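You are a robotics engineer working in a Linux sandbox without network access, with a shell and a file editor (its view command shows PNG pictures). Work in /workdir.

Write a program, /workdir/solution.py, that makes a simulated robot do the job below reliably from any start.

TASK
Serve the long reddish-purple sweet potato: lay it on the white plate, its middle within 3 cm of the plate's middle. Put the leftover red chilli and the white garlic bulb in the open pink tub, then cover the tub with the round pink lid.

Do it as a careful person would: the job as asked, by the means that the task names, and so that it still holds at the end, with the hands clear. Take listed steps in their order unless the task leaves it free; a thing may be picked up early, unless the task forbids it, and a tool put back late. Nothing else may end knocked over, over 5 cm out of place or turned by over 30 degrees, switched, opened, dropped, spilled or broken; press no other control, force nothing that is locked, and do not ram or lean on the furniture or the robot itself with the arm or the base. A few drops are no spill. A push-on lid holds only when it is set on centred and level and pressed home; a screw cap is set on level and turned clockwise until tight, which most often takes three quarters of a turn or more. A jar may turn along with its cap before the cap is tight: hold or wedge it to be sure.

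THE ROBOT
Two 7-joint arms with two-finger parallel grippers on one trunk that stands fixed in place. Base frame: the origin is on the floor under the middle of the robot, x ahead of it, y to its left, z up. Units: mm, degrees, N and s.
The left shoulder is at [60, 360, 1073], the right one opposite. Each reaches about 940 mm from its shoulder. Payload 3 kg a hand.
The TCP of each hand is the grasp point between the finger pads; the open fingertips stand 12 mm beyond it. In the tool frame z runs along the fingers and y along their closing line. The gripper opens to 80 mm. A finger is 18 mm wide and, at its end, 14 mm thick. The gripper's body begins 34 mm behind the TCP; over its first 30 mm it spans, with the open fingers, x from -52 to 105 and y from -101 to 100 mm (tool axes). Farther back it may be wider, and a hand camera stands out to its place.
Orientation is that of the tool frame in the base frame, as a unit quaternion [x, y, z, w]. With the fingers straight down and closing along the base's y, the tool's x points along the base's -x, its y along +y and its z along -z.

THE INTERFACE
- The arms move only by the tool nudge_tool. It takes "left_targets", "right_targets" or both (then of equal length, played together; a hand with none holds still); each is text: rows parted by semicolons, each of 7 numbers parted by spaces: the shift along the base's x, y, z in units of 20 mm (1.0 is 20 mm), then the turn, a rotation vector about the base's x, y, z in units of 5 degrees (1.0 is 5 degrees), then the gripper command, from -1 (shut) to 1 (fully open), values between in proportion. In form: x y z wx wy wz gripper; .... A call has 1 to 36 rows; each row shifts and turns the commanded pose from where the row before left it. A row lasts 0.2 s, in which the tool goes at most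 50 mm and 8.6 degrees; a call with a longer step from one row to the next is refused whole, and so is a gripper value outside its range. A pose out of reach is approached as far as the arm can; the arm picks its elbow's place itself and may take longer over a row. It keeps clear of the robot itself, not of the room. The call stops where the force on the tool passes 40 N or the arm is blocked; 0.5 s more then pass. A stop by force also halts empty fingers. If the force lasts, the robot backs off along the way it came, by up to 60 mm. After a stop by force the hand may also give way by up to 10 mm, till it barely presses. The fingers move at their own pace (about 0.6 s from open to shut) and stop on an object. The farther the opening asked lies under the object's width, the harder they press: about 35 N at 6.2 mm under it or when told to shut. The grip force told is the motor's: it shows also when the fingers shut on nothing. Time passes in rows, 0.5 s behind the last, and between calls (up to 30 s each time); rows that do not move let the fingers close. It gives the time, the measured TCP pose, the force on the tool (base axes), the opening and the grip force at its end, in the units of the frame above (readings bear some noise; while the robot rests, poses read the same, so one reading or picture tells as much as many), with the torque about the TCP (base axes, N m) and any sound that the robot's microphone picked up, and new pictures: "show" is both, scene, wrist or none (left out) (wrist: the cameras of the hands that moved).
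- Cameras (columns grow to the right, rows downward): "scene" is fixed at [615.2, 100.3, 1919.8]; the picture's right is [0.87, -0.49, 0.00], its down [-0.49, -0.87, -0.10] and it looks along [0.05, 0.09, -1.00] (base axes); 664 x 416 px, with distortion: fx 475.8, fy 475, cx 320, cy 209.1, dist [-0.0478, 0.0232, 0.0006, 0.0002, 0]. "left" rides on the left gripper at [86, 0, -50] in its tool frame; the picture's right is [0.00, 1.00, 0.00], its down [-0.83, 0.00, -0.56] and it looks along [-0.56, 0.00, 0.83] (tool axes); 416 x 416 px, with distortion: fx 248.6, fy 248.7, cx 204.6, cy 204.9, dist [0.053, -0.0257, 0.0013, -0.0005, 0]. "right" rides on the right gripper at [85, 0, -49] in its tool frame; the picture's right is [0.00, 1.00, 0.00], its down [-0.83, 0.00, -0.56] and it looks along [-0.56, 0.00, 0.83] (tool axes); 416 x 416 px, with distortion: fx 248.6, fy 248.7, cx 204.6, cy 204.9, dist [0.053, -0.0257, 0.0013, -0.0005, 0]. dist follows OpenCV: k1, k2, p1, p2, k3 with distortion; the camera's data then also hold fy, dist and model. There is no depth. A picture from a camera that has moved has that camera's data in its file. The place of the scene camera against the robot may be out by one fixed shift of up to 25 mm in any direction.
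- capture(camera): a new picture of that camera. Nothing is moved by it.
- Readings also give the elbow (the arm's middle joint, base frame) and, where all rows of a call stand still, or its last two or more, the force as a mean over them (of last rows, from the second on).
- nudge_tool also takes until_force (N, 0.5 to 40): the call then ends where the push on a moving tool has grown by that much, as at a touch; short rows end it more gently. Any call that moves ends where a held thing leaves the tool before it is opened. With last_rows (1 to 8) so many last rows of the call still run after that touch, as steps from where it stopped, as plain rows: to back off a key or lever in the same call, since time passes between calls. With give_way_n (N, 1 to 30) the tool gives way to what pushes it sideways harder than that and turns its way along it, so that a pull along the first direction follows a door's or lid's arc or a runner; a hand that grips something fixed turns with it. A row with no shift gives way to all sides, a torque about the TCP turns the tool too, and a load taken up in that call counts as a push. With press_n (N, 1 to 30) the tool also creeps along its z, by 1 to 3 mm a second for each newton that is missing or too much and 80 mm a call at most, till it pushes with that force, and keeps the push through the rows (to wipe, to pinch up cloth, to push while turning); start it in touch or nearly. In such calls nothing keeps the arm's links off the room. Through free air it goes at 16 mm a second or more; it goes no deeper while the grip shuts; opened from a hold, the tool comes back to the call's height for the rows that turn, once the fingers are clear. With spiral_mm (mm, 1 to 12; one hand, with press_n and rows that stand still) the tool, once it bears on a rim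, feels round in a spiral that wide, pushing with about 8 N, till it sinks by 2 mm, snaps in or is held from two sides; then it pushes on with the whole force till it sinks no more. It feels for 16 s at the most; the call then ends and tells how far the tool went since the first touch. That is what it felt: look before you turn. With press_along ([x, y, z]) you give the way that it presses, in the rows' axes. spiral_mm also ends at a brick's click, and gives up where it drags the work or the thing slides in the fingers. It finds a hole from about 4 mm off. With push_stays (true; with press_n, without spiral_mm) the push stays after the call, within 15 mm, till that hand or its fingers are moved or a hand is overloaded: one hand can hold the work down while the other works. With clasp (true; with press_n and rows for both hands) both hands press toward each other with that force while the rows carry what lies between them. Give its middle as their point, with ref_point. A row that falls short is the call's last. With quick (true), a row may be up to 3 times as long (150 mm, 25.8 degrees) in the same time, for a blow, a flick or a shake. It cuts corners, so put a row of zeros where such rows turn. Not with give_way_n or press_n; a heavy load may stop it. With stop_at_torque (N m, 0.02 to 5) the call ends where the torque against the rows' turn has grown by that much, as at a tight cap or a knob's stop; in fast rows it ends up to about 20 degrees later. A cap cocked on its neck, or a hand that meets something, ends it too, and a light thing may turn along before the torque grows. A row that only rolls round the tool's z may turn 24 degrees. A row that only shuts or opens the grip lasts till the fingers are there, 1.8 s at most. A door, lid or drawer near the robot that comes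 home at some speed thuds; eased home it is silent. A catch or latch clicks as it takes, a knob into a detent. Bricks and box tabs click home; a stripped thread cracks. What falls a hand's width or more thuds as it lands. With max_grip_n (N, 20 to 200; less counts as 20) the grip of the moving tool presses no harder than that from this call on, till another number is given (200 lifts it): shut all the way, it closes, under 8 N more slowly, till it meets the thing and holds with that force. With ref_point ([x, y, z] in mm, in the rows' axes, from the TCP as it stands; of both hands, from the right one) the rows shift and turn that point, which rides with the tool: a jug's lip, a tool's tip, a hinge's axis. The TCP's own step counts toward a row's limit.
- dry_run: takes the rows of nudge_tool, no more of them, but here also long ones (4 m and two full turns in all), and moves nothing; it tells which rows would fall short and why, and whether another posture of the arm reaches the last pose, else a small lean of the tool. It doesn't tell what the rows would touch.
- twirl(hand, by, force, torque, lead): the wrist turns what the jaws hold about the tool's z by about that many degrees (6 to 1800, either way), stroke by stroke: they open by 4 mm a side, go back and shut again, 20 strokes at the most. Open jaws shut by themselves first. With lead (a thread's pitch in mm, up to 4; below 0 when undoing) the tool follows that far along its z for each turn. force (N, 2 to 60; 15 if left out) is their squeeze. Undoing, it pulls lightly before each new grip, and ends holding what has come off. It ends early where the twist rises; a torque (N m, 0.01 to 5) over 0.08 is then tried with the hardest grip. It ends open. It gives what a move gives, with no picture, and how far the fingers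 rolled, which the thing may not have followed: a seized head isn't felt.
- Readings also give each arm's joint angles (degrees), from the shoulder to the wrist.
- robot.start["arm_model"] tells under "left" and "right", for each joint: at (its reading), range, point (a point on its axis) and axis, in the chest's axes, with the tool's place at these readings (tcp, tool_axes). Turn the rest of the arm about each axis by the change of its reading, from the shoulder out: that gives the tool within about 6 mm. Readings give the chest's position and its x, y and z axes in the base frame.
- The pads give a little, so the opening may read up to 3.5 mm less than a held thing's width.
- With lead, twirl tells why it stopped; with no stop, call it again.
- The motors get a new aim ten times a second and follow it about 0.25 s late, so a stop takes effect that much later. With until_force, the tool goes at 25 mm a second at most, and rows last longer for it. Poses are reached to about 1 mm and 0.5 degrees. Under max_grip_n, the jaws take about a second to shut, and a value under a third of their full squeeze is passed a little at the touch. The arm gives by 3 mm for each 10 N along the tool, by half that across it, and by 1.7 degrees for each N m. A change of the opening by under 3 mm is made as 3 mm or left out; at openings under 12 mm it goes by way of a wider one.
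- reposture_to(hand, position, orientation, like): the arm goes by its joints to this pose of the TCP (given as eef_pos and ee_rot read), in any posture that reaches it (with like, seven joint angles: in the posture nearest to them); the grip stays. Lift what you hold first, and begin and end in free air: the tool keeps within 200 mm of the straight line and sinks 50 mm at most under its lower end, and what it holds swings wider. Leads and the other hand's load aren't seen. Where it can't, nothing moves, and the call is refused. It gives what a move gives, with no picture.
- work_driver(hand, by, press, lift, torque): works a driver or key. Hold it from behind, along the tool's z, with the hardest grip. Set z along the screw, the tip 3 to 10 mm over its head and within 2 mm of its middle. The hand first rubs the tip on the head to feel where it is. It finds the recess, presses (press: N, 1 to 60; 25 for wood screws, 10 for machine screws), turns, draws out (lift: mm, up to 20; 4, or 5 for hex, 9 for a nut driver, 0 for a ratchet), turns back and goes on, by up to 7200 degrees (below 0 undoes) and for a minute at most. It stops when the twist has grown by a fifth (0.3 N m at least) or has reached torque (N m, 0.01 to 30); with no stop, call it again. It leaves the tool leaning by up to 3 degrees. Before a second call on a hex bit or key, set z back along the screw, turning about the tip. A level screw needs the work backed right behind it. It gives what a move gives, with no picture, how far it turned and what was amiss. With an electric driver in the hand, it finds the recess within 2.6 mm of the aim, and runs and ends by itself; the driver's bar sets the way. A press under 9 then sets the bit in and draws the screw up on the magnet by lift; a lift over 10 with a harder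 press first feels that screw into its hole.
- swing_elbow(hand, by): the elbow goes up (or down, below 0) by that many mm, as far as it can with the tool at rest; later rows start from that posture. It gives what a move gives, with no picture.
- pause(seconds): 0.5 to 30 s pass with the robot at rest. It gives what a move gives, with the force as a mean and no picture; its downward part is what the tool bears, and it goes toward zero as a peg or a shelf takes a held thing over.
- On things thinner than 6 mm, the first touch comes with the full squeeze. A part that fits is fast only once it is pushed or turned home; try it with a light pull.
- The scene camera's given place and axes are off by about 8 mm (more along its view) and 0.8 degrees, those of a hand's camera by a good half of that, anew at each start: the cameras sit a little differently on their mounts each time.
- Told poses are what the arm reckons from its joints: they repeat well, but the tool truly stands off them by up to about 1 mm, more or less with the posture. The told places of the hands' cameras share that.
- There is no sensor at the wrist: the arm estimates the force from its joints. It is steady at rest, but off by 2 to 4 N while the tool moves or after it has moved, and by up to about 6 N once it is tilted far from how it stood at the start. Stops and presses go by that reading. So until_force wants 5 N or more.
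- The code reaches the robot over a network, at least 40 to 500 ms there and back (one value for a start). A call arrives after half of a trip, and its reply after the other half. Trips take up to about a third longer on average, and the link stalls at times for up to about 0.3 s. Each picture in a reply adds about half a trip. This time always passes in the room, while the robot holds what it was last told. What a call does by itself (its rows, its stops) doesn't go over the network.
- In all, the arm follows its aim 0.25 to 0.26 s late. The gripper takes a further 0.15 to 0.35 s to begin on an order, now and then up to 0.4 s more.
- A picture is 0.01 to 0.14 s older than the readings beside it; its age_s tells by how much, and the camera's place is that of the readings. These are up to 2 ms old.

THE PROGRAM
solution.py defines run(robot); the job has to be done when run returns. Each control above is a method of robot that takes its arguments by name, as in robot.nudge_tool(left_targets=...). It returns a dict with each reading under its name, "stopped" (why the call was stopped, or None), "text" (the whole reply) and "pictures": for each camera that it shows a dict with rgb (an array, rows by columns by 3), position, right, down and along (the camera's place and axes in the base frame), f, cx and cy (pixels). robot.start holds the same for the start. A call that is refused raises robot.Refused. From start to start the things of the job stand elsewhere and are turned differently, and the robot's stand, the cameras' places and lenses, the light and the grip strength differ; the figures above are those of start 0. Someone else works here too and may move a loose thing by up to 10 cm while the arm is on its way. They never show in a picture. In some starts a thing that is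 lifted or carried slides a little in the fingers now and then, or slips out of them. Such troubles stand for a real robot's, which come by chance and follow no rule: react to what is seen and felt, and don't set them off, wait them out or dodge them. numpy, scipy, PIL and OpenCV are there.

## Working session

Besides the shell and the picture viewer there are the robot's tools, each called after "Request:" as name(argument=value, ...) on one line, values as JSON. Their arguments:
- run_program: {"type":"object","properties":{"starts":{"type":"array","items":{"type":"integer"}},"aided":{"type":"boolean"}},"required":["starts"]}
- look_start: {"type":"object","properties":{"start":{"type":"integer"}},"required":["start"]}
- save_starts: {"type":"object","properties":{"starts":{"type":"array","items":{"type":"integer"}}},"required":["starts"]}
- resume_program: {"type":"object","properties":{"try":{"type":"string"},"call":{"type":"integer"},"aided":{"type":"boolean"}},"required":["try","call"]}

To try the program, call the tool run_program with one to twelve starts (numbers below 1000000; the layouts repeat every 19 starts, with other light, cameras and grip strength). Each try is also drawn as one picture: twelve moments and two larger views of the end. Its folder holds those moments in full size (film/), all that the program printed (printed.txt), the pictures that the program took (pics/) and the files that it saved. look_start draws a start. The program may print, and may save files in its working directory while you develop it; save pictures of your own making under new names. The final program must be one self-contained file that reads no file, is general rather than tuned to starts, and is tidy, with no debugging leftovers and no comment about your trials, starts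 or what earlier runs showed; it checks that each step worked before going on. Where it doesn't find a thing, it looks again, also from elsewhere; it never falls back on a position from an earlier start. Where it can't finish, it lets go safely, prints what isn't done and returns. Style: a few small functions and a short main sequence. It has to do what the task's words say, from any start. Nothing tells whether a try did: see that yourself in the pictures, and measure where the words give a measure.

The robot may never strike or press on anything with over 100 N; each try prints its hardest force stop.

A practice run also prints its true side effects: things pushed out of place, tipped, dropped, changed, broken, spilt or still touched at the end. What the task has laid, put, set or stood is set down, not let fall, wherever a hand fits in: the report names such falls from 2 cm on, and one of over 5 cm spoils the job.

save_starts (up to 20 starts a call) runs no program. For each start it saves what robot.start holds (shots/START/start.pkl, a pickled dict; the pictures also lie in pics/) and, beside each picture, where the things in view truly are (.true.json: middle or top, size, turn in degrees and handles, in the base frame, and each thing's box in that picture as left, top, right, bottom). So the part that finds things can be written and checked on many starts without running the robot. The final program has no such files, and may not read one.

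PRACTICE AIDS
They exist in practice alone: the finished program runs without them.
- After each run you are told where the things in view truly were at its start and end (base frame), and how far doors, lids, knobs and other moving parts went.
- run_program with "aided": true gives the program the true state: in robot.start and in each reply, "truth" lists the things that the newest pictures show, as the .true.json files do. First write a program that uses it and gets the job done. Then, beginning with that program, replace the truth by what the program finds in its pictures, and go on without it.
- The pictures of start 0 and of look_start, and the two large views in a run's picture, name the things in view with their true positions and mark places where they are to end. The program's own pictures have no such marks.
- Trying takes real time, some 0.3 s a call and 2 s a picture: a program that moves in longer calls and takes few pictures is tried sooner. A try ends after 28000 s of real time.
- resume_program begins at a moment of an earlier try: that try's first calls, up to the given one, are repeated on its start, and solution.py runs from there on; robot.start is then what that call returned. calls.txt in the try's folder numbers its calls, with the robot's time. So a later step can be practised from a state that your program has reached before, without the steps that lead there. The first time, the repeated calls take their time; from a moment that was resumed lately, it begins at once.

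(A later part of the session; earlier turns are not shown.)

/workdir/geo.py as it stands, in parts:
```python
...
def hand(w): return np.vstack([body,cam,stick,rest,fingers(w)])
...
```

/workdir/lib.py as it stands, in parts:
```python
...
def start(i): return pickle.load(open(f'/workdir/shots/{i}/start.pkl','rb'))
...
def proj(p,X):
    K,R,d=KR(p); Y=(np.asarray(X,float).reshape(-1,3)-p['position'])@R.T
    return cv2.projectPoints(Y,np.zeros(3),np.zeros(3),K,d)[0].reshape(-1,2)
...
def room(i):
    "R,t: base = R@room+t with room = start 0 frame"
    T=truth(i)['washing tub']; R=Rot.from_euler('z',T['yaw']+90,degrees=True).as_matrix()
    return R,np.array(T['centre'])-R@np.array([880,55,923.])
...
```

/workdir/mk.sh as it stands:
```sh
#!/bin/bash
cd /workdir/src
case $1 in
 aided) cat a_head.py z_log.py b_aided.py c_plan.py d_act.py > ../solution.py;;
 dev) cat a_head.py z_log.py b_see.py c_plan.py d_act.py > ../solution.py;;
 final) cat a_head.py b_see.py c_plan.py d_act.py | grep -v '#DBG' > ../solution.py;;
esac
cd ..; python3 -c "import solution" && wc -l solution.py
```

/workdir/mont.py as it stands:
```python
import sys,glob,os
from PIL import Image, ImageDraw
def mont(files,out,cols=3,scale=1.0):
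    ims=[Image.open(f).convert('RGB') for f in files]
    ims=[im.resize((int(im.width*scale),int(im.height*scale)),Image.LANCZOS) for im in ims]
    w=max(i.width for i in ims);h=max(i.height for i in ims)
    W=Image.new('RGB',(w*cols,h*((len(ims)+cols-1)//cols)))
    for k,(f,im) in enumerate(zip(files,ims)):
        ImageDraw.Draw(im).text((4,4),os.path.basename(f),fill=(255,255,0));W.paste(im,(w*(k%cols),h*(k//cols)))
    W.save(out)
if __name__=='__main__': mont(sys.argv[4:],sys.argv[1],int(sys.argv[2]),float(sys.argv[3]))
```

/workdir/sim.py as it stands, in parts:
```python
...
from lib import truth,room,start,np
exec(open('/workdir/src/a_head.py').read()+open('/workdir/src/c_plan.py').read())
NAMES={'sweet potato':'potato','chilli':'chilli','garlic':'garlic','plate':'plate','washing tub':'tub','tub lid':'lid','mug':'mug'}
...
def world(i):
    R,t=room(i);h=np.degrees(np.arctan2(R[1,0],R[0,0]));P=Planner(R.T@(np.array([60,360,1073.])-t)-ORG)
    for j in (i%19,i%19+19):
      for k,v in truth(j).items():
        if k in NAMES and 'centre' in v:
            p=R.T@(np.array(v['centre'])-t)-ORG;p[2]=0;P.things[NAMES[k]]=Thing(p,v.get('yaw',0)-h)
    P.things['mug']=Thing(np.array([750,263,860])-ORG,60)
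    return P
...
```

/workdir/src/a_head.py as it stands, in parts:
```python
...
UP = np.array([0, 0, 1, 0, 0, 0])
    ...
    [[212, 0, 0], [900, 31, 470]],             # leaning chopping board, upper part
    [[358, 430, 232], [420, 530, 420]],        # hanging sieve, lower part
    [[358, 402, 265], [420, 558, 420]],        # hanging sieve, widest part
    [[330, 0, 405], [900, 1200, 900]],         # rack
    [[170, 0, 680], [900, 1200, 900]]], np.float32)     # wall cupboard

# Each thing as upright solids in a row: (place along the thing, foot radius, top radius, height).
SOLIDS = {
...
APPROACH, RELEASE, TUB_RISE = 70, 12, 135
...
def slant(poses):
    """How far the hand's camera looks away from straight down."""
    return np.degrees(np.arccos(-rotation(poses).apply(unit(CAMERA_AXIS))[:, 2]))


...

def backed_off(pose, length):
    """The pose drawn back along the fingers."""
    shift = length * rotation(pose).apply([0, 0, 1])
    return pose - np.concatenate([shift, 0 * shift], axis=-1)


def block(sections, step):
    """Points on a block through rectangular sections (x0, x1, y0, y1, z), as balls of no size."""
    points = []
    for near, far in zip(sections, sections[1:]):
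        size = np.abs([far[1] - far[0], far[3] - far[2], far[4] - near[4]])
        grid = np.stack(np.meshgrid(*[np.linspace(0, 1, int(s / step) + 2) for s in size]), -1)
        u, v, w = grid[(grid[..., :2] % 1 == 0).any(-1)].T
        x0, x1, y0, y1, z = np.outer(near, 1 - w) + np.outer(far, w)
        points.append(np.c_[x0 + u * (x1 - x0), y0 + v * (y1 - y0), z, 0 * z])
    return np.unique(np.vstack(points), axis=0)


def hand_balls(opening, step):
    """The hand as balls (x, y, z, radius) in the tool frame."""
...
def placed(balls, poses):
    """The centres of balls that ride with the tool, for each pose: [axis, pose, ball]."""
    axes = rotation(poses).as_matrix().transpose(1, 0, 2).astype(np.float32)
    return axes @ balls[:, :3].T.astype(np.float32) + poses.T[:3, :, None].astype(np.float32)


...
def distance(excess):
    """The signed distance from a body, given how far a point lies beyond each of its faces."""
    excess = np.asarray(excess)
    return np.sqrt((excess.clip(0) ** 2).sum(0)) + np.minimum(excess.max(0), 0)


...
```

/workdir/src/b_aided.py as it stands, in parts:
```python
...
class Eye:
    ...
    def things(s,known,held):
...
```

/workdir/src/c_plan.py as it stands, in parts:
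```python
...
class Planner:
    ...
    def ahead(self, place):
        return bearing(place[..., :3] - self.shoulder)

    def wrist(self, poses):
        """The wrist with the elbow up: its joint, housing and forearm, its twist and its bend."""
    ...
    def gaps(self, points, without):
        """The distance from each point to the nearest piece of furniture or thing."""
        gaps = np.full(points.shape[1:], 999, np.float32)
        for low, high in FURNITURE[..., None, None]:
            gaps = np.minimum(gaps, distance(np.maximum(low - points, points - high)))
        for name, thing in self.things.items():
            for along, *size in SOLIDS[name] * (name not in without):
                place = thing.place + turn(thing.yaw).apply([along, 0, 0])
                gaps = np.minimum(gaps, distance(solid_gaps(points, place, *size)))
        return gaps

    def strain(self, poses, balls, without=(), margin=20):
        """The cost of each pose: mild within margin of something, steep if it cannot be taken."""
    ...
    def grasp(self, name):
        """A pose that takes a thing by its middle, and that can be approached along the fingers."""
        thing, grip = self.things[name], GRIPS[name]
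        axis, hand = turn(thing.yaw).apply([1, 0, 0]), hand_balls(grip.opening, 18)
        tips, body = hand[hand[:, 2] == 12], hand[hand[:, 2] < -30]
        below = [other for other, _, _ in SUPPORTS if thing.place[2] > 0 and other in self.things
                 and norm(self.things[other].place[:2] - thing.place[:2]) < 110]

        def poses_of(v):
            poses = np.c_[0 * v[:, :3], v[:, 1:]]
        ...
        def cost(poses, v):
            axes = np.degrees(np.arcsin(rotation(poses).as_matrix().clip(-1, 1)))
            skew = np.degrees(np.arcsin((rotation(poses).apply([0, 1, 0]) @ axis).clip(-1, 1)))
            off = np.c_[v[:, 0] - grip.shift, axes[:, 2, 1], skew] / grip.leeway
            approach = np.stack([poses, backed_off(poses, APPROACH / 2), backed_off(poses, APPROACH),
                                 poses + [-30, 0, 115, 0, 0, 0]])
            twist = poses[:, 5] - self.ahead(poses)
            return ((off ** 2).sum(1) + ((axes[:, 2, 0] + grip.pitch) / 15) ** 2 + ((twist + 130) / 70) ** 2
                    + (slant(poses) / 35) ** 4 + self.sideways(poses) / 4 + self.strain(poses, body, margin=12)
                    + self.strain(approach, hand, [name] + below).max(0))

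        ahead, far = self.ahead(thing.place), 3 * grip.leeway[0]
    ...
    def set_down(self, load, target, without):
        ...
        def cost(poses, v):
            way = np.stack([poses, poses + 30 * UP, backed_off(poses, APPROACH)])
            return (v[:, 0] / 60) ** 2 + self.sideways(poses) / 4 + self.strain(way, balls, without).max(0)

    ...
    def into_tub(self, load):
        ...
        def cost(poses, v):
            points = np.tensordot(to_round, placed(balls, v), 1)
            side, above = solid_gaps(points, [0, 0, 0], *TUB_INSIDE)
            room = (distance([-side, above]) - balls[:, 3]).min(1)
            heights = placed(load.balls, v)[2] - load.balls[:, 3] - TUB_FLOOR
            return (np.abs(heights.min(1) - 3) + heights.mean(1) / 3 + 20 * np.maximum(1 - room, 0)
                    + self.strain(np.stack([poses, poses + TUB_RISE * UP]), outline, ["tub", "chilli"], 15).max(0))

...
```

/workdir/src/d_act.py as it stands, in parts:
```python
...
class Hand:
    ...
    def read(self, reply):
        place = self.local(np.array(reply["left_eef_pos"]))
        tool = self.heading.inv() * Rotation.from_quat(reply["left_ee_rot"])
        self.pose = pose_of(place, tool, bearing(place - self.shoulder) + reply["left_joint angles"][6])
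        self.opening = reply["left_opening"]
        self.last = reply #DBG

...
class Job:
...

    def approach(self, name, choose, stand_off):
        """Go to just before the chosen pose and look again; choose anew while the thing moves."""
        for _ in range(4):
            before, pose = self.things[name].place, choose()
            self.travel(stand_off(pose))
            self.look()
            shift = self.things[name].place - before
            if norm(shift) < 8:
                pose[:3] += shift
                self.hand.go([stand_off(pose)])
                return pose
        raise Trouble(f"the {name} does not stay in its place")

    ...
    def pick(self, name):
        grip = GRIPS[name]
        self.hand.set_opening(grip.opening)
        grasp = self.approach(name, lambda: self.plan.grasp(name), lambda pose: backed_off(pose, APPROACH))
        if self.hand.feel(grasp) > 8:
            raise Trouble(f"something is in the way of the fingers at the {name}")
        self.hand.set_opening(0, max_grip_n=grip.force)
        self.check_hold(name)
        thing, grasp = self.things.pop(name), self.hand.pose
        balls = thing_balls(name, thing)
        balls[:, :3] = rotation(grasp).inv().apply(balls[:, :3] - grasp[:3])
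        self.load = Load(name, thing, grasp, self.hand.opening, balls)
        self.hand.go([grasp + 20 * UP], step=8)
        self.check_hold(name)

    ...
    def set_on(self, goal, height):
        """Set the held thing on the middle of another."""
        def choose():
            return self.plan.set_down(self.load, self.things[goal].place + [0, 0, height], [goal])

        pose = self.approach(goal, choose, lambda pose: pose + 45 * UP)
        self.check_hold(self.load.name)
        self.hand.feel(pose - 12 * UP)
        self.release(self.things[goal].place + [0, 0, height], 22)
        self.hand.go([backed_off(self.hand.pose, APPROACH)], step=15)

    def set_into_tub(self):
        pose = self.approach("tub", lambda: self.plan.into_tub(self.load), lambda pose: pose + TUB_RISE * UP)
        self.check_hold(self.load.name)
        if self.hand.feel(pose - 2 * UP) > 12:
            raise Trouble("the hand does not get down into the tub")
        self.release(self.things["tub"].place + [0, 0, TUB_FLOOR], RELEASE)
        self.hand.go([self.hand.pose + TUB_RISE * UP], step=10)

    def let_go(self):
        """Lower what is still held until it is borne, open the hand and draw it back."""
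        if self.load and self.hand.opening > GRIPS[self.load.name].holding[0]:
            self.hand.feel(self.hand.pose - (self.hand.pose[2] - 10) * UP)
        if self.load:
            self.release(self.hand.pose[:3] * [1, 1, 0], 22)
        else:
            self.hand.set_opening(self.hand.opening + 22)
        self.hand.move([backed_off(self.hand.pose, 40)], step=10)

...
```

```bash
cd /workdir; python3 - <<'E'
s=open('src/c_plan.py').read()
a=s.index("            approach = np.stack(");b=s.index("            twist = poses[:, 5] - self.ahead(poses)\n            return ((off")
s=s[:a]+"            approach = np.linspace(poses, poses + APPROACH * UP, 3)\n"+s[b:]
s=s.replace("(slant(poses) / 35) ** 4","(slant(poses) / 50) ** 4")
s=s.replace("                    + self.strain(approach, hand, [name] + below).max(0))","                    + self.strain(approach, hand, [name] + below).max(0)\n                    + self.strain(poses + [-45, 10, 125, 0, 0, 0], body, margin=30))")
s=s.replace("way = np.stack([poses, poses + 30 * UP, backed_off(poses, APPROACH)])","way = np.linspace(poses, poses + APPROACH * UP, 3)")
s=s.replace('that can be approached along the fingers','leaves room to lift it')
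open('src/c_plan.py','w').write(s)
s=open('src/d_act.py').read()
s=s.replace("def approach(self, name, choose, stand_off):","def approach(self, name, choose, height):").replace("stand_off(pose)","pose + height * UP")
s=s.replace(", lambda pose: backed_off(pose, APPROACH))",", APPROACH)").replace("lambda pose: pose + 45 * UP","45").replace("lambda pose: pose + TUB_RISE * UP","TUB_RISE")
s=s.replace("[backed_off(self.hand.pose, APPROACH)]","[self.hand.pose + APPROACH * UP]").replace("[backed_off(self.hand.pose, 40)]","[self.hand.pose + 50 * UP]")
s=s.replace("Go to just before the chosen","Go to this height above the chosen")
open('src/d_act.py','w').write(s)
s=open('src/a_head.py').read()
a=s.index("def backed_off");b=s.index("def block(")
s=s[:a]+s[b:]
open('src/a_head.py','w').write(s)
E
./mk.sh aided;  for p in "0 5" "6 8"; do python3 fake.py $p | sed 's/np.float64//g; s/array//g' | cut -c1-200 | grep -B5 -A3 -E '^\[\[ ?41[678]|Try' & done; wait
```

```text
593 solution.py
[[ 249.  178.  252.   35.   -5. -184.]
 [ 265.  211.  233.   31.    5. -108.]
 [ 336.  372.  157.   25.   21.   21.]
 [ 417.  368.  111.   24.   23.   35.]] [0. 0. 1.] 0.0 20
[(([-36.]), (7.2))]
[[417. 368.  61.  24.  23.  35.]
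 [364. 402. 161.  26.  18.  25.]
 [330. 261. 244.  27.  17.  24.]
 [337. 159. 206.  33.   5.  -1.]] [ 8.3 13.3  6.5] 3.496030330657959 20
--
[[ 247.  179.  250.   35.   -6. -186.]
 [ 298.  242.  215.   29.    9.  -70.]
 [ 336.  353.  173.   25.   20.   12.]
 [ 417.  368.  111.   23.   23.   35.]] [0.  0.  1.1] 0.0 20
[(([-73.]), (8.3))]
[[417. 368.  61.  23.  23.  35.]
 [351. 400. 174.  24.  21.  32.]
 [318. 245. 231.  26.   3.  -3.]
 [337. 159. 206.  29. -16. -38.]] [10.7 10.3  6.8] 3.1920504570007324 20
 [ 339.  108.  202.   25.  -33. -182.]] [0.1 0.1 2. ] 0.060153938829898834 20
[(([ 337.,   34.,   -8., -188.]), (0.4))]
   SEEN garlic [341.3 104.7   4. ] was [337. 159.   4.] tilt 14
[(([   0.,   36.,   -3., -185.]), (61.4)), (([ -3.,  36.,  -2., -95.]), (1861.5)), (([ 1., 36., -3., 18.]), (83.1))]
[(([-12.]), (6.5))]
[[ 417.  369.   61.   36.   -3. -185.]
 [ 366.  385.  164.   35.   -8. -192.]
 [ 323.  212.  212.   36.   -6. -190.]
 [ 337.  159.  206.   35.  -11. -197.]] [ 71.6 504.    6.5] 5.879831790924072 80
Trying again: no clear way for the hand.
[(([ 330.,   38.,    8., -174.]), (2.2))]
[[ 417.  369.   60.   36.   -3. -185.]
 [ 354.  397.   97.   36.   -3. -185.]
 [ 327.  307.  200.   36.   -1. -183.]
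 [ 319.  339.  234.   38.    8. -174.]] [6.4 0.  0. ] 6.040113925933838 20
   SEEN lid [417. 369. 120.] was [417.  368.6   0. ] tilt 0
[(([  -3.,   48.,   22., -147.]), (2813.2)), (([ -3.,  44.,  15., -61.]), (9187.7)), (([ 3., 43., 11., 44.]), (1763.3))]
Trying again: no clear pose in reach to take the lid.
[(([ 397.,   45.,    7., -153.]), (15.7))]
[[ 319.  339.  284.   38.    8. -174.]
 [ 305.  343.  244.   38.    8. -173.]
 [ 183.  423.  368.   40.    8. -168.]
 [ 260.  376.  401.   45.    7. -153.]] [1550.3    2.6    0. ] 1550.3016357421875 20
[(([  -3.,   48.,   22., -147.]), (2813.2)), (([ -3.,  44.,  15., -61.]), (9187.7)), (([ 3., 43., 11., 44.]), (1763.3))]
Trying again: no clear pose in reach to take the lid.
[(([ 397.,   45.,    7., -153.]), (15.7))]
[(([  -3.,   48.,   22., -147.]), (2813.2)), (([ -3.,  44.,  15., -61.]), (9187.7)), (([ 3., 43., 11., 44.]), (1763.3))]
Trying again: no clear pose in reach to take the lid.
[(([ 397.,   45.,    7., -153.]), (15.7))]
[(([  -3.,   48.,   22., -147.]), (2813.2)), (([ -3.,  44.,  15., -61.]), (9187.7)), (([ 3., 43., 11., 44.]), (1763.3))]
Trying again: no clear pose in reach to take the lid.
[(([ 397.,   45.,    7., -153.]), (15.7))]
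Stopped because the lid would not go to the tub. Not done: lid to tub
0 cpu 39 sim 92 [  -6.  -13.  -17.   36.  -26.   18. -183.] [ 23.  78.  24. 138.  25. 110.  -5.]
--
[[ 251.  186.  249.   34.   -8. -189.]
 [ 300.  279.  212.   28.   12.  -37.]
 [ 346.  352.  166.   25.   19.   15.]
 [ 417.  369.  111.   25.   22.   34.]] [0.  0.  0.2] 0.0 20
[(([-36.]), (7.2))]
[[417. 369.  61.  25.  22.  34.]
 [372. 400. 158.  26.  19.  28.]
 [340. 269. 239.  30.  10.  10.]
 [337. 159. 206.  33.   3.  -2.]] [ 6.6 12.1  6.5] 5.891881942749023 20
```

```bash
cd /workdir; cat > t8.py <<'E'
from sim import *
P=world(0)
for n in('garlic','chilli','potato'):P.things.pop(n)
def detail(P,pose,balls,wo):
    poses=pose[None];w,tw,be=P.wrist(poses);pts=np.concatenate([placed(balls,poses),w],2);g=(P.gaps(pts,wo)-np.r_[balls[:,3],53,53,50])[0]
    print(pose,[(round(float(g[k]),1),pts[:,0,k].round().tolist()) for k in g.argsort()[:3]],'stretch',norm(w[:,0,0]-P.shoulder),P.strain(poses,balls,wo))
h=hand_balls(48,18);body=h[h[:,2]<-30]
for sp in(-5,-185):
    p=np.array([417,369,41,36,-3,sp]);detail(P,p,h,['lid']);detail(P,p,body,[]);detail(P,p+70*UP,h,['lid']);detail(P,p+[-45,10,125,0,0,0],body,[])
from lib import tri,loadpic
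E
python3 t8.py; python3 - <<'E'
import sys;sys.path.insert(0,'/workdir')
from lib import *
for i in (10,17,29,12,7,0,31,34):
    p=start(i)['pictures']['left'];R,t=room(i);im=p['rgb'].copy();im=cv2.resize(im,None,fx=2,fy=2,interpolation=cv2.INTER_CUBIC)
    for dx,c in((-12,(255,0,0)),(12,(0,255,0))):
        a=np.linspace(0,6.28,40);X=np.c_[927+dx*(1-.85*(np.sin(a)+1)),375+75*np.cos(a),1170+75*np.sin(a)]@R.T+t
        for u in proj(p,X): cv2.circle(im,tuple((u*2).round().astype(int).tolist()),2,c,-1)
    Image.fromarray(im[560:]).save(f'/workdir/v/s{i}.png')
E
python3 mont.py v/m.png 2 0.9 v/s{10,17,29,12,7,31}.png
```

```text
[417 369  41  36  -3  -5] [(2.5, [217.0, 317.0, 155.0]), (3.4, [225.0, 389.0, 156.0]), (3.9, [347.0, 282.0, 126.0])] stretch 714.160108718921 [47.4]
[417 369  41  36  -3  -5] [(2.4, [308.0, 378.0, 39.0]), (2.5, [217.0, 317.0, 155.0]), (3.4, [225.0, 389.0, 156.0])] stretch 714.160108718921 [47.5]
[417 369 111  36  -3  -5] [(-19.6, [342.0, 425.0, 220.0]), (4.9, [320.0, 377.0, 244.0]), (14.0, [371.0, 273.0, 135.0])] stretch 712.033897565822 [4194.9]
[372 379 166  36  -3  -5] [(3.6, [354.0, 481.0, 234.0]), (5.0, [353.0, 464.0, 234.0]), (6.5, [352.0, 448.0, 234.0])] stretch 669.6107142554283 [13.4]
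[ 417  369   41   36   -3 -185] [(2.5, [217.0, 317.0, 155.0]), (3.4, [225.0, 389.0, 156.0]), (8.7, [356.0, 274.0, 124.0])] stretch 714.160108718921 [47.4]
[ 417  369   41   36   -3 -185] [(2.5, [217.0, 317.0, 155.0]), (3.4, [225.0, 389.0, 156.0]), (8.7, [356.0, 274.0, 124.0])] stretch 714.160108718921 [47.4]
[ 417  369  111   36   -3 -185] [(4.9, [320.0, 377.0, 244.0]), (14.0, [371.0, 273.0, 135.0]), (15.2, [344.0, 375.0, 212.0])] stretch 712.033897565822 [11.4]
[ 372  379  166   36   -3 -185] [(3.3, [407.0, 376.0, 269.0]), (3.6, [354.0, 481.0, 234.0]), (5.0, [353.0, 464.0, 234.0])] stretch 669.6107142554283 [14.]
```

View /workdir/v/m.png

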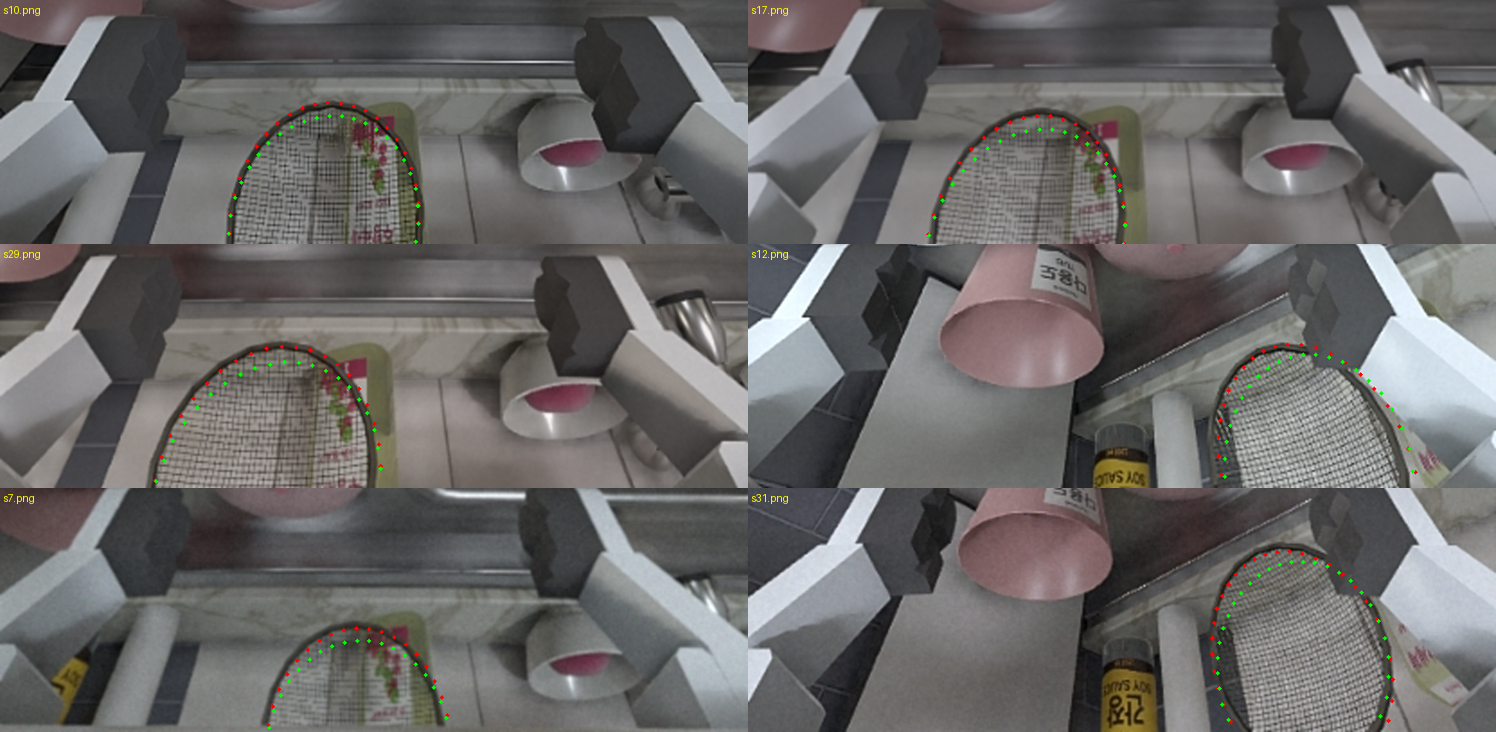

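```bash
cd /workdir; python3 - <<'E'
s=open('src/a_head.py').read()
s=s.replace("""    [[358, 430, 232], [420, 530, 420]],        # hanging sieve, lower part
    [[358, 402, 265], [420, 558, 420]],        # hanging sieve, widest part
""","")
s=s.replace("# wall cupboard\n","# wall cupboard\nSIEVE = (386, 479, 310, 77, 18)                # hangs from the rack: middle, radius, half thickness\n")
open('src/a_head.py','w').write(s)
s=open('src/c_plan.py').read()
s=s.replace("        gaps = np.full(points.shape[1:], 999, np.float32)\n","        x, y, z = points - np.float32(SIEVE[:3])[:, None, None]\n        gaps = distance([np.sqrt(y * y + z * z) - SIEVE[3], np.abs(x) - SIEVE[4]])\n")
open('src/c_plan.py','w').write(s)
E
./mk.sh aided;  for p in "0 5" "6 8"; do python3 fake.py $p | sed 's/np.float64//g; s/array//g' | cut -c1-200 | grep -B7 -A3 -E '^\[\[ ?41[678]|Try' & done; wait
```

```text
593 solution.py
   SEEN garlic [341.3 104.7   4. ] was [337. 159.   4.] tilt 14
[(([   0.,   36.,   -4., -186.]), (41.7)), (([ -0.,  36.,  -3., -94.]), (546.2)), (([ 1., 36., -3., -1.]), (43.8))]
[[ 250.  186.  250.   34.   -8. -188.]
 [ 285.  241.  217.   35.   -7. -188.]
 [ 381.  376.  124.   35.   -6. -187.]
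 [ 417.  369.  111.   36.   -4. -186.]] [0.  0.  1.8] 0.0 20
[(([-12.]), (6.5))]
[[ 417.  369.   61.   36.   -4. -186.]
 [ 373.  389.  166.   36.   -5. -189.]
 [ 335.  251.  207.   35.   -9. -195.]
 [ 337.  159.  206.   35.  -11. -198.]] [13.5 14.7  6.5] 4.78518009185791 20
--
   SEEN garlic [348.6 107.5   4. ] was [337. 159.   4.] tilt 14
[(([  -0.,   30.,   -2., -182.]), (29.2)), (([ -0.,  23.,  14., -83.]), (84.2)), (([ 0., 25., 20., 36.]), (18.0))]
[[ 251.  186.  249.   34.   -8. -189.]
 [ 277.  258.  218.   30.    5.  -81.]
 [ 364.  377.  144.   26.   18.   19.]
 [ 417.  369.  111.   25.   20.   36.]] [0.  0.  0.8] 0.0 20
[(([-36.]), (7.1))]
[[417. 369.  61.  25.  20.  36.]
 [391. 398. 159.  27.  14.  26.]
 [328. 275. 251.  31.   5.   8.]
 [337. 159. 206.  32.   1.   0.]] [6.1 8.5 6.5] 1.6821798086166382 20
   SEEN garlic [349.6 108.    4. ] was [337. 159.   4.] tilt 14
[(([  -0.,   30.,   -2., -182.]), (29.3)), (([ -0.,  23.,  14., -83.]), (83.9)), (([ 0., 25., 20., 36.]), (17.3))]
[[ 249.  178.  252.   35.   -5. -184.]
 [ 277.  237.  237.   30.    6.  -80.]
 [ 380.  369.  140.   26.   19.   26.]
 [ 417.  369.  111.   25.   20.   36.]] [0.  0.  0.8] 0.0 20
[(([-36.]), (7.0))]
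[[417. 369.  61.  25.  20.  36.]
 [385. 404. 156.  26.  17.  30.]
 [341. 258. 242.  31.   4.   5.]
 [337. 159. 206.  32.   1.   0.]] [ 8.2 10.3  6.5] 1.646719217300415 20
--
   SEEN garlic [353.1 207.5   4. ] was [337. 159.   4.] tilt 14
[(([  -0.,   22.,    4., -163.]), (39.8)), (([  0.,  22.,  22., -85.]), (83.3)), (([ 0., 25., 20., 36.]), (16.9))]
[[ 247.  179.  252.   35.   -5. -184.]
 [ 261.  270.  224.   31.    6.  -81.]
 [ 372.  371.  153.   26.   18.   24.]
 [ 417.  369.  111.   25.   20.   36.]] [0.  0.  0.8] 0.0 20
[(([-24.]), (7.1))]
[[417. 369.  61.  25.  20.  36.]
 [359. 405. 174.  26.  18.  33.]
 [351. 244. 220.  30.  10.  16.]
 [337. 159. 206.  31.   8.  12.]] [6.8 6.7 6.5] 1.6115427017211914 20
```

Request:
run_program(starts=[0,5,8,11], aided=true)

```text
start 0: the program ran to its end; ended at 246 s after 101 calls; force stops 0; side effects: pink tub tipped; pink tub was pushed out of place; pink tub was dropped, not set down; chilli was let fall 3 cm into its place; garlic was let fall 4 cm into its place; picture: runs/009_start0/film.png
truly, at the start (base frame, mm): sweet potato middle [593.0, 379.0, 880.0], turned 1.0 degrees; plate middle [651.0, 63.0, 871.0], turned -97.0 degrees; chilli middle [579.0, 252.0, 867.0], turned 104.0 degrees; washing tub middle [880.0, 55.0, 923.0], turned -90.0 degrees; garlic middle [780.0, 385.0, 882.0], turned 17.0 degrees; tub lid middle [960.0, 265.0, 882.0], turned -90.0 degrees; sieve middle [927.0, 375.0, 1182.0], turned -90.0 degrees; mug middle [750.0, 263.0, 910.0], turned 60.0 degrees
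truly, at the end (base frame, mm): sweet potato middle [651.0, 63.0, 884.0], turned 19.0 degrees; plate middle [651.0, 63.0, 871.0], turned -96.0 degrees; washing tub middle [947.0, 80.0, 953.0], turned -143.0 degrees; tub lid middle [918.0, 320.0, 882.0], turned -89.0 degrees; sieve middle [927.0, 375.0, 1182.0], turned -90.0 degrees; mug middle [750.0, 263.0, 910.0], turned 58.0 degrees; kitchen roll middle [1148.0, 82.0, 1110.0], turned -90.0 degrees; chopping board middle [925.0, -91.0, 1090.0], turned 180.0 degrees
truly, parts that move: right sink door turns from 0 (shut) to 95 (open) degrees: 0 at the start, 0 to 0 on the way, 0 at the end; corner cupboard door turns from 0 (shut) to 95 (open) degrees: 0 at the start, 0 to 0 on the way, 0 at the end
   SEEN chilli [349.  123.    5.5] was [337. 159.   4.] tilt 90
   SEEN tub [332. 161.   0.] was [337. 159.   0.] tilt 0
   SEEN chilli [238.  232.  203.5] was [349.  123.    5.5] tilt 75
   SEEN tub [239. 234. 206.] was [332. 161.   0.] tilt 30
   SEEN garlic [248. 200. 188.] was [332. 161.   4.] tilt 32
Trying again: no clear pose in reach to take the lid.
   SEEN chilli [420.  194.    7.5] was [238.  232.  203.5] tilt 89
   SEEN tub [404. 185.  30.] was [239. 234. 206.] tilt 82
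   SEEN garlic [417. 158.   0.] was [248. 200. 188.] tilt 141
Trying again: something is in the way of the fingers at the lid.
   SEEN lid [411. 376.   0.] was [417. 369.   0.] tilt 0
Trying again: no clear pose in reach to set the lid down.
Trying again: the lid is not in the hand.
   SEEN lid [376. 424.   0.] was [413. 382.   0.] tilt 0
Trying again: no clear pose in reach to set the lid down.
Stopped because the lid would not go to the tub. Not done: lid to tub

start 5: the program ran to its end; ended at 251 s after 94 calls; force stops 0; side effects: pink tub tipped; pink tub was pushed out of place; pink tub was dropped, not set down; picture: runs/009_start5/film.png
truly, at the start (base frame, mm): sweet potato middle [617.0, 403.0, 880.0], turned 1.0 degrees; plate middle [610.0, 80.0, 871.0], turned -90.0 degrees; chilli middle [573.0, 319.0, 867.0], turned -44.0 degrees; washing tub middle [830.0, 55.0, 923.0], turned -90.0 degrees; garlic middle [774.0, 403.0, 882.0], turned 1.0 degrees; tub lid middle [910.0, 265.0, 882.0], turned -90.0 degrees
truly, at the end (base frame, mm): sweet potato middle [610.0, 80.0, 884.0], turned 22.0 degrees; plate middle [609.0, 80.0, 871.0], turned -90.0 degrees; washing tub middle [830.0, 45.0, 952.0], turned -166.0 degrees; tub lid middle [910.0, 265.0, 882.0], turned -90.0 degrees; sieve middle [876.0, 375.0, 1182.0], turned -90.0 degrees; mug middle [700.0, 263.0, 910.0], turned 60.0 degrees; chopping board middle [875.0, -91.0, 1090.0], turned -180.0 degrees; fridge freezer door middle [558.0, -568.0, 1265.0], turned to 0.0 degrees (shut 0.0, open 112.0)
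truly, parts that move: right sink door turns from 0 (shut) to 95 (open) degrees: 0 at the start, 0 to 0 on the way, 0 at the end; corner cupboard door turns from 0 (shut) to 95 (open) degrees: 0 at the start, 0 to 0 on the way, 0 at the end; fridge freezer door turns from 0 (shut) to 112 (open) degrees: 0 at the start, 0 to 0 on the way, 0 at the end
   SEEN chilli [356.  113.    3.5] was [337. 159.   4.] tilt 0
   SEEN chilli [256.  196.  195.5] was [356.  113.    3.5] tilt 47
   SEEN tub [241. 232. 212.] was [337. 161.   0.] tilt 36
   SEEN garlic [210. 219. 185.] was [337. 161.   4.] tilt 113
Trying again: no clear pose in reach to take the lid.
   SEEN chilli [312.  165.    6.5] was [256.  196.  195.5] tilt 91
   SEEN tub [329. 156.  29.] was [241. 232. 212.] tilt 82
   SEEN garlic [322.  97.   0.] was [210. 219. 185.] tilt 136
Trying again: something is in the way of the fingers at the lid.
Trying again: something is in the way of the fingers at the lid.
Trying again: something is in the way of the fingers at the lid.
Trying again: something is in the way of the fingers at the lid.
Stopped because the lid would not go to the tub. Not done: lid to tub

start 8: the program ran to its end; ended at 223 s after 88 calls; force stops 0; side effects: none; picture: runs/009_start8/film.png
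truly, at the start (base frame, mm): sweet potato middle [178.0, 743.0, 880.0], turned 46.0 degrees; plate middle [375.0, 488.0, 871.0], turned -45.0 degrees; chilli middle [190.0, 626.0, 867.0], turned -27.0 degrees; washing tub middle [548.0, 626.0, 923.0], turned -45.0 degrees; garlic middle [262.0, 833.0, 882.0], turned 46.0 degrees; tub lid middle [456.0, 831.0, 882.0], turned -45.0 degrees; fridge freezer door middle [796.0, -7.0, 1265.0], turned to 0.0 degrees (shut 0.0, open 112.0); chopping board middle [683.0, 555.0, 1090.0], turned -135.0 degrees; mug middle [309.0, 682.0, 910.0], turned 105.0 degrees; sieve middle [354.0, 885.0, 1182.0], turned -45.0 degrees
truly, at the end (base frame, mm): sweet potato middle [374.0, 488.0, 884.0], turned -81.0 degrees; plate middle [375.0, 488.0, 871.0], turned -45.0 degrees; washing tub middle [536.0, 625.0, 923.0], turned -46.0 degrees; tub lid middle [536.0, 625.0, 1008.0], turned -81.0 degrees; mug middle [309.0, 682.0, 910.0], turned 105.0 degrees; sieve middle [354.0, 885.0, 1182.0], turned -45.0 degrees; chopping board middle [683.0, 555.0, 1090.0], turned -135.0 degrees
truly, parts that move: fridge freezer door turns from 0 (shut) to 112 (open) degrees: 0 at the start, 0 to 0 on the way, 0 at the end; right sink door turns from 0 (shut) to 95 (open) degrees: 0 at the start, 0 to 0 on the way, 0 at the end; corner cupboard door turns from 0 (shut) to 95 (open) degrees: 0 at the start, 0 to 0 on the way, 0 at the end
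   SEEN chilli [356.1 206.4   3.5] was [337. 159.   4.] tilt 0
   SEEN tub [329.9 163.2   0. ] was [337. 159.   0.] tilt 0
   SEEN tub [325.  166.8   0. ] was [329.9 163.2   0. ] tilt 0
   SEEN garlic [338.4 228.3  13. ] was [329.9 163.2   4. ] tilt 22
Trying again: something is in the way of the fingers at the lid.
Trying again: something is in the way of the fingers at the lid.
   SEEN lid [327.8 166.8 126. ] was [327.8 166.8 120. ] tilt 0

start 11: the program ran to its end; ended at 223 s after 97 calls; force stops 0; side effects: veg was dropped, not set down; chilli was let fall 2 cm into its place; garlic was let fall 14 cm into its place; picture: runs/009_start11/film.png
truly, at the start (base frame, mm): sweet potato middle [552.0, 482.0, 880.0], turned 1.0 degrees; plate middle [560.0, 180.0, 871.0], turned -90.0 degrees; chilli middle [521.0, 350.0, 867.0], turned 39.0 degrees; washing tub middle [780.0, 155.0, 923.0], turned -90.0 degrees; garlic middle [655.0, 495.0, 882.0], turned -22.0 degrees; tub lid middle [860.0, 365.0, 882.0], turned -90.0 degrees
truly, at the end (base frame, mm): sweet potato middle [561.0, 179.0, 884.0], turned 20.0 degrees; plate middle [560.0, 180.0, 871.0], turned -90.0 degrees; chilli middle [803.0, 111.0, 871.0], turned 29.0 degrees; washing tub middle [775.0, 157.0, 923.0], turned -91.0 degrees; garlic middle [662.0, 278.0, 876.0], turned 168.0 degrees; tub lid middle [860.0, 365.0, 882.0], turned -90.0 degrees; mug middle [662.0, 383.0, 910.0], turned 63.0 degrees; sieve middle [827.0, 475.0, 1182.0], turned -90.0 degrees; fridge freezer door middle [508.0, -468.0, 1265.0], turned to 0.0 degrees (shut 0.0, open 112.0); chopping board middle [825.0, 9.0, 1090.0], turned 180.0 degrees
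truly, parts that move: fridge freezer door turns from 0 (shut) to 112 (open) degrees: 0 at the start, 0 to 0 on the way, 0 at the end; right sink door turns from 0 (shut) to 95 (open) degrees: 0 at the start, 0 to 0 on the way, 0 at the end; corner cupboard door turns from 0 (shut) to 95 (open) degrees: 0 at the start, 0 to 0 on the way, 0 at the end
Trying again: the chilli is not in the hand.
   SEEN chilli [ 82. 348.   0.] was [ 78. 354.   0.] tilt 0
   SEEN mug [214. 374.   0.] was [210. 369.   0.] tilt 0
   SEEN chilli [360.  115.    3.5] was [337. 159.   4.] tilt 0
   SEEN tub [332. 161.   0.] was [337. 159.   0.] tilt 0
Trying again: the hand did not get where it was to go (stopped in row 16 (left hand): the held thing left the tool; the commanded pose is now the measured one).
   SEEN garlic [215. 290.   0.] was [231.6 263.8   0. ] tilt 136
   SEEN mug [219. 387.   0.] was [214. 376.   0.] tilt 0
Trying again: the garlic is not in the hand.
   SEEN garlic [219. 282.   0.] was [215. 290.   0.] tilt 136
Trying again: something is in the way of the fingers at the garlic.
Trying again: something is in the way of the fingers at the garlic.
Trying again: something is in the way of the fingers at the garlic.
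Stopped because the garlic would not go to the tub. Not done: garlic to tub, lid to tub
```

```bash
cd /workdir; cut -c1-230 runs/009_start5/log.txt | sed 's/; the commanded pose is now the measured one//' | sed -n '1,60p'
```

```text
7.8 move [192.  316.  323.3 -11.3  11.2 -22.6] err [-0.3 -0.2  0.4  0.   0.1  0. ] F [-1.0, 1.6, 0.3] q [ 11.  29.   8.  60. -11. 106.  -6.] op 80.0 
12.2 move [  84.1  211.5  321.2   21.1   13.4 -138.8] err [-0.5 -0.2 -0.9 -0.1  0.3 -0.2] F [2.1, 2.4, 0.6] q [ 12.  -5.  20. 112. -23.  63. -98.] op 80.0 
15.1 move [ 116.6  357.3  332.5   33.4   -6.4 -190.2] err [ 0.  -0.4 -0.1 -0.1 -0.2  0.1] F [1.1, 0.7, -0.2] q [  16.  -17.   -5.  131.   -3.   32. -177.] op 80.0 
17.1 grip [ 116.6  357.3  332.4   33.3   -6.4 -190.2] err [0. 0. 0. 0. 0. 0.] F [1.2, 0.8, -0.3] q [  16.  -17.   -5.  131.   -3.   32. -177.] op 72.0 
20.5 move [ 123.7  507.2   90.9    1.3   -0.3 -178.4] err [-0.2  0.2  0.9 -0.  -0.3 -0. ] F [-0.2, -0.3, 0.3] q [  10.   10.  -15.  125.    4.   44. -186.] op 72.0 
21.5 move [ 123.7  506.9   89.8    1.3    0.2 -178.5] err [-0.2 -0.1 -0.2 -0.   0.2 -0.1] F [0.2, 0.1, 0.8] q [  10.   10.  -15.  125.    4.   43. -185.] op 72.0 
24.9 move [ 124.2  506.6   19.4    1.3    0.2 -178.5] err [ 0.3 -0.4 -0.6 -0.   0.2 -0.1] F [0.7, -0.4, 1.3] q [   9.   18.  -13.  126.    7.   34. -188.] op 72.0 
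28.3 grip [ 124.2  506.6   19.5    1.3    0.3 -178.1] err [0. 0. 0. 0. 0. 0.] F [0.6, -0.5, 1.1] q [   9.   18.  -13.  126.    7.   34. -187.] op 45.1 
29.5 move [ 123.5  507.1   39.6    1.3    0.3 -178.1] err [-0.7  0.5  0.1  0.   0.   0. ] F [1.2, 0.3, -3.3] q [   9.   16.  -13.  126.    6.   37. -186.] op 45.1 
34.7 move [ 118.   183.1   68.4    1.3    0.6 -157.9] err [ 0.7 -0.6 -0.1  0.2 -0.1 -0.5] F [0.9, 0.6, -0.6] q [  31.   21.   -4.  112.    0.   46. -131.] op 45.1 
35.7 move [ 117.   184.1   68.8    1.3    0.5 -156.9] err [-0.3  0.4  0.3  0.2 -0.2  0.5] F [0.7, 0.2, -1.6] q [  31.   21.   -4.  112.    0.   46. -130.] op 45.1 
38.6 move [ 117.5  184.4   23.5    1.3    0.5 -157.4] err [ 0.2  0.7 12.   0.2 -0.2 -0. ] F [1.6, -0.4, 1.1] q [  30.   26.   -3.  113.    0.   40. -130.] op 45.1 stopped in row 12 (left hand): the force on the tool changed by as 
40.2 grip [ 117.4  183.4   23.5    0.9    0.9 -157.4] err [0. 0. 0. 0. 0. 0.] F [0.2, 0.8, 0.8] q [  30.   26.   -3.  113.    0.   41. -130.] op 67.2 
41.9 move [ 116.8  184.    93.9    0.9    0.9 -157.4] err [-0.6  0.6  0.4  0.   0.   0. ] F [1.5, 0.6, -0.4] q [  30.   19.   -2.  111.   -1.   49. -130.] op 67.2 
44.1 move [  40.3  217.2  255.4   31.8  -11.1 -195.1] err [ 0.4 -0.4 -1.1  0.1  0.2  0.1] F [2.0, 0.5, -0.6] q [  28.  -17.   -1.  143.  -13.   21. -157.] op 67.2 
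47.1 grip [  40.4  217.1  256.    31.8  -11.3 -195.1] err [0. 0. 0. 0. 0. 0.] F [1.9, 0.5, -0.4] q [  28.  -17.   -1.  142.  -13.   21. -157.] op 40.3 
53.1 move [ 66.9 435.1  83.9   8.1  -7.7 -45.5] err [-0.  -0.5 -1.2  0.1  0.2  0.2] F [1.1, 0.2, 0.4] q [  9.   0.  -7. 142.  15.  30. -55.] op 40.3 
54.0 move [ 66.8 436.2  85.3   8.1  -8.3 -45.7] err [-0.1  0.6  0.2  0.2 -0.3 -0. ] F [0.1, -0.1, -0.4] q [  9.   0.  -7. 142.  16.  31. -56.] op 40.3 
57.6 move [ 66.5 436.1  15.2   8.   -7.9 -45.8] err [-0.4  0.5  0.1  0.1  0.1 -0.1] F [-0.1, 0.0, 1.4] q [  9.  10.  -5. 142.  23.  21. -63.] op 40.3 
60.7 grip [ 66.4 436.1  15.2   8.   -7.9 -45.8] err [0. 0. 0. 0. 0. 0.] F [-0.3, 0.3, 1.3] q [  9.  10.  -5. 142.  23.  21. -63.] op 15.0 
61.9 move [ 66.5 435.5  34.9   8.1  -7.8 -45.8] err [ 0.1 -0.6 -0.3  0.   0.1  0. ] F [0.9, 0.5, -0.3] q [  9.   7.  -6. 142.  20.  24. -60.] op 15.0 
69.8 move [ 367.7  114.9  197.    25.1  -29.9 -178.2] err [0.9 0.  0.2 0.3 0.3 0.1] F [0.7, 0.6, -0.4] q [  13.   51.   16.   58.   11.   38. -166.] op 15.0 
70.7 move [ 366.1  115.2  196.    24.8  -30.1 -178.5] err [-0.7  0.3 -0.8 -0.1  0.1 -0.3] F [1.2, 1.2, 0.1] q [  12.   50.   16.   59.   12.   38. -167.] op 15.0 
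77.3 move [ 366.8  114.6   61.5   24.8  -30.6 -178.2] err [ 0.  -0.3  1.7 -0.1 -0.5  0.1] F [2.0, 1.2, 1.7] q [  12.   60.   17.   62.   14.   26. -173.] op 15.0 stopped in row 28 (left hand): the force on the tool changed by as m
78.9 grip [ 365.6  114.7   61.7   24.8  -30.6 -178.2] err [0. 0. 0. 0. 0. 0.] F [1.9, 1.5, 1.7] q [  12.   60.   17.   62.   14.   26. -173.] op 26.9 
82.3 move [ 365.7  115.2  195.7   24.9  -30.5 -178.2] err [ 0.1  0.5 -1.   0.1  0.1  0. ] F [2.0, 0.4, -1.1] q [  12.   50.   16.   59.   12.   38. -166.] op 26.9 
84.0 move [ 251.3  186.5  248.9   34.7   -8.2 -188.6] err [ 0.6  1.  -0.5  0.3  0.   0.2] F [2.7, 0.5, 0.3] q [  23.   18.   -1.  102.  -12.   25. -157.] op 26.9 
   SEEN chilli [356.  113.    3.5] was [337. 159.   4.] tilt 0
86.2 grip [ 250.8  185.7  248.9   34.4   -8.2 -188.8] err [0. 0. 0. 0. 0. 0.] F [2.3, 0.5, 0.8] q [  23.   18.   -1.  102.  -12.   26. -158.] op 72.3 
91.6 move [ 280.5  506.5   99.     2.6    1.9 -138.3] err [-0.5 -0.5  1.   0.1  0.1  0.3] F [1.3, 0.3, 0.8] q [   5.   34.  -10.   87.    5.   56. -144.] op 72.3 
92.5 move [ 281.5  507.4   97.2    2.2    1.9 -138.9] err [ 0.5  0.4 -0.8 -0.3  0.2 -0.3] F [0.9, -0.1, 0.4] q [   5.   35.  -10.   86.    5.   57. -145.] op 72.3 
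95.9 move [ 281.6  507.3   28.8    2.8    1.4 -138.9] err [ 0.6  0.3  0.8  0.2 -0.3 -0.3] F [0.6, 0.3, 1.0] q [   4.   40.   -8.   88.    6.   49. -145.] op 72.3 
98.9 grip [ 281.6  507.2   28.8    2.8    1.4 -138.5] err [0. 0. 0. 0. 0. 0.] F [0.9, 0.2, 0.5] q [   4.   40.   -9.   88.    6.   49. -145.] op 48.6 
100.1 move [ 281.6  507.1   48.9    2.7    1.4 -138.5] err [ 0.  -0.1  0.1 -0.1 -0.   0. ] F [-0.1, 0.3, -1.9] q [   4.   38.   -9.   88.    5.   51. -145.] op 48.6 
107.3 move [ 349.3  113.8  192.1   18.9  -27.3 -164.9] err [ 0.  -0.2  0.4  0.1  0.1  0. ] F [1.2, 2.0, -0.7] q [  16.   49.   10.   58.   15.   47. -152.] op 48.6 
108.2 move [ 349.1  113.7  191.8   18.8  -27.3 -165. ] err [-0.2 -0.3  0.1  0.1  0.1 -0.1] F [1.4, 2.2, -1.0] q [  16.   49.   10.   58.   15.   47. -152.] op 48.6 
114.7 move [ 349.2  114.1   58.4   18.7  -27.2 -164.9] err [-0.1  0.1  3.7 -0.   0.2  0. ] F [-0.1, 1.4, 1.5] q [  16.   57.   10.   62.   18.   34. -158.] op 48.6 stopped in row 28 (left hand): the force on the tool changed by as
118.7 grip [ 349.2  114.1   58.3   18.6  -27.2 -164.9] err [0. 0. 0. 0. 0. 0.] F [0.3, 1.7, 0.7] q [  16.   57.   10.   62.   18.   35. -158.] op 56.6 
122.1 move [ 349.3  113.8  192.1   18.7  -27.2 -165. ] err [ 0.1 -0.3 -1.2  0.1 -0.  -0.1] F [2.1, 0.6, -2.9] q [  16.   49.   10.   57.   14.   47. -152.] op 57.0 
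123.8 move [ 249.3  187.6  250.8   34.6   -8.3 -189.2] err [ 0.4  0.7  0.2 -0.1 -0.1 -0.1] F [2.9, 0.3, -1.0] q [  23.   17.   -0.  103.  -12.   25. -158.] op 57.3 
   SEEN chilli [256.  196.  195.5] was [356.  113.    3.5] tilt 47
   SEEN tub [241. 232. 212.] was [337. 161.   0.] tilt 36
   SEEN garlic [210. 219. 185.] was [337. 161.   4.] tilt 113
126.2 grip [ 248.6  187.   251.9   34.5   -8.6 -189.2] err [0. 0. 0. 0. 0. 0.] F [0.7, 0.2, -1.2] q [  23.   17.   -0.  103.  -11.   25. -158.] op 48.3 
128.8 grip [ 248.6  187.   251.9   34.5   -8.6 -189.2] err [0. 0. 0. 0. 0. 0.] F [0.7, -0.1, -1.1] q [  23.   17.   -0.  103.  -11.   25. -158.] op 70.4 
130.6 move [ 248.5  187.2  301.2   34.5   -8.6 -189. ] err [-0.1  0.2 -0.7  0.   0.   0.1] F [0.8, 1.1, -0.1] q [  22.   15.    1.   99.  -10.   32. -160.] op 70.4 
136.0 move [ 283.3  461.6  239.5   44.   -13.  -158.5] err [ 0.1  0.8  1.1  0.   0.1 -0. ] F [1.9, 0.0, 0.7] q [   5.   14.   -3.  110.   47.   15. -198.] op 70.4 
   SEEN chilli [312.  165.    6.5] was [256.  196.  195.5] tilt 91
   SEEN tub [329. 156.  29.] was [241. 232. 212.] tilt 82
   SEEN garlic [322.  97.   0.] was [210. 219. 185.] tilt 136
138.8 grip [ 283.2  461.5  238.6   43.9  -12.9 -158.5] err [0. 0. 0. 0. 0. 0.] F [2.3, 0.8, 0.9] q [   5.   14.   -3.  110.   47.   15. -198.] op 47.7 
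148.1 move [417.3 367.6 111.4  27.1  17.3  31. ] err [ 0.3 -1.2  0.4  0.1 -0.1 -0. ] F [1.2, -0.2, 0.8] q [ 38.  69. -57.  56.  36.  49.  31.] op 47.7 
149.2 move [417.5 368.8 111.3  27.2  17.2  30.9] err [ 0.5 -0.   0.3  0.1 -0.2 -0.1] F [1.7, -0.4, 0.1] q [ 38.  69. -57.  56.  36.  48.  31.] op 47.7 
152.2 move [420.1 365.8  75.7  27.7  16.9  31.5] err [ 3.1 -3.  34.7  0.6 -0.5  0.5] F [0.8, 0.7, 0.7] q [ 37.  72. -55.  56.  36.  45.  33.] op 47.7 stopped in row 13 (left hand): the arm was blocked (forearm on something outside
153.8 grip [420.8 366.4  76.4  27.6  16.9  31.8] err [0. 0. 0. 0. 0. 0.] F [2.1, 0.3, -0.2] q [ 36.  72. -55.  55.  36.  46.  33.] op 69.8 
155.6 move [420.5 366.2 123.8  27.5  17.   31.7] err [-0.3 -0.2 -2.6 -0.1  0.1 -0.1] F [0.6, 1.2, -0.7] q [ 36.  68. -56.  54.  34.  49.  33.] op 69.8 
164.0 move [ 314.3  347.2  234.9   38.5    6.3 -175.9] err [-0.   1.4  1.2 -0.1 -0.1 -0.1] F [0.9, -0.1, -0.4] q [  32.   23.  -25.  100.   -9.   22. -157.] op 69.8 
166.8 grip [ 314.4  347.   234.6   38.5    6.4 -175.6] err [0. 0. 0. 0. 0. 0.] F [0.8, 0.7, -0.3] q [  32.   23.  -25.  100.   -9.   22. -156.] op 49.6 
176.4 move [415.6 367.  110.1  26.3  18.1  31.7] err [-1.4 -1.8 -0.9 -0.4  0.4  0.1] F [2.1, 1.7, 0.5] q [ 37.  68. -55.  56.  32.  49.  34.] op 49.6 
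177.4 move [417.4 368.5 111.2  27.2  17.1  31.3] err [ 0.4 -0.3  0.2  0.5 -0.6 -0.3] F [2.3, -0.5, -1.1] q [ 37.  68. -54.  57.  33.  48.  32.] op 49.6 
```

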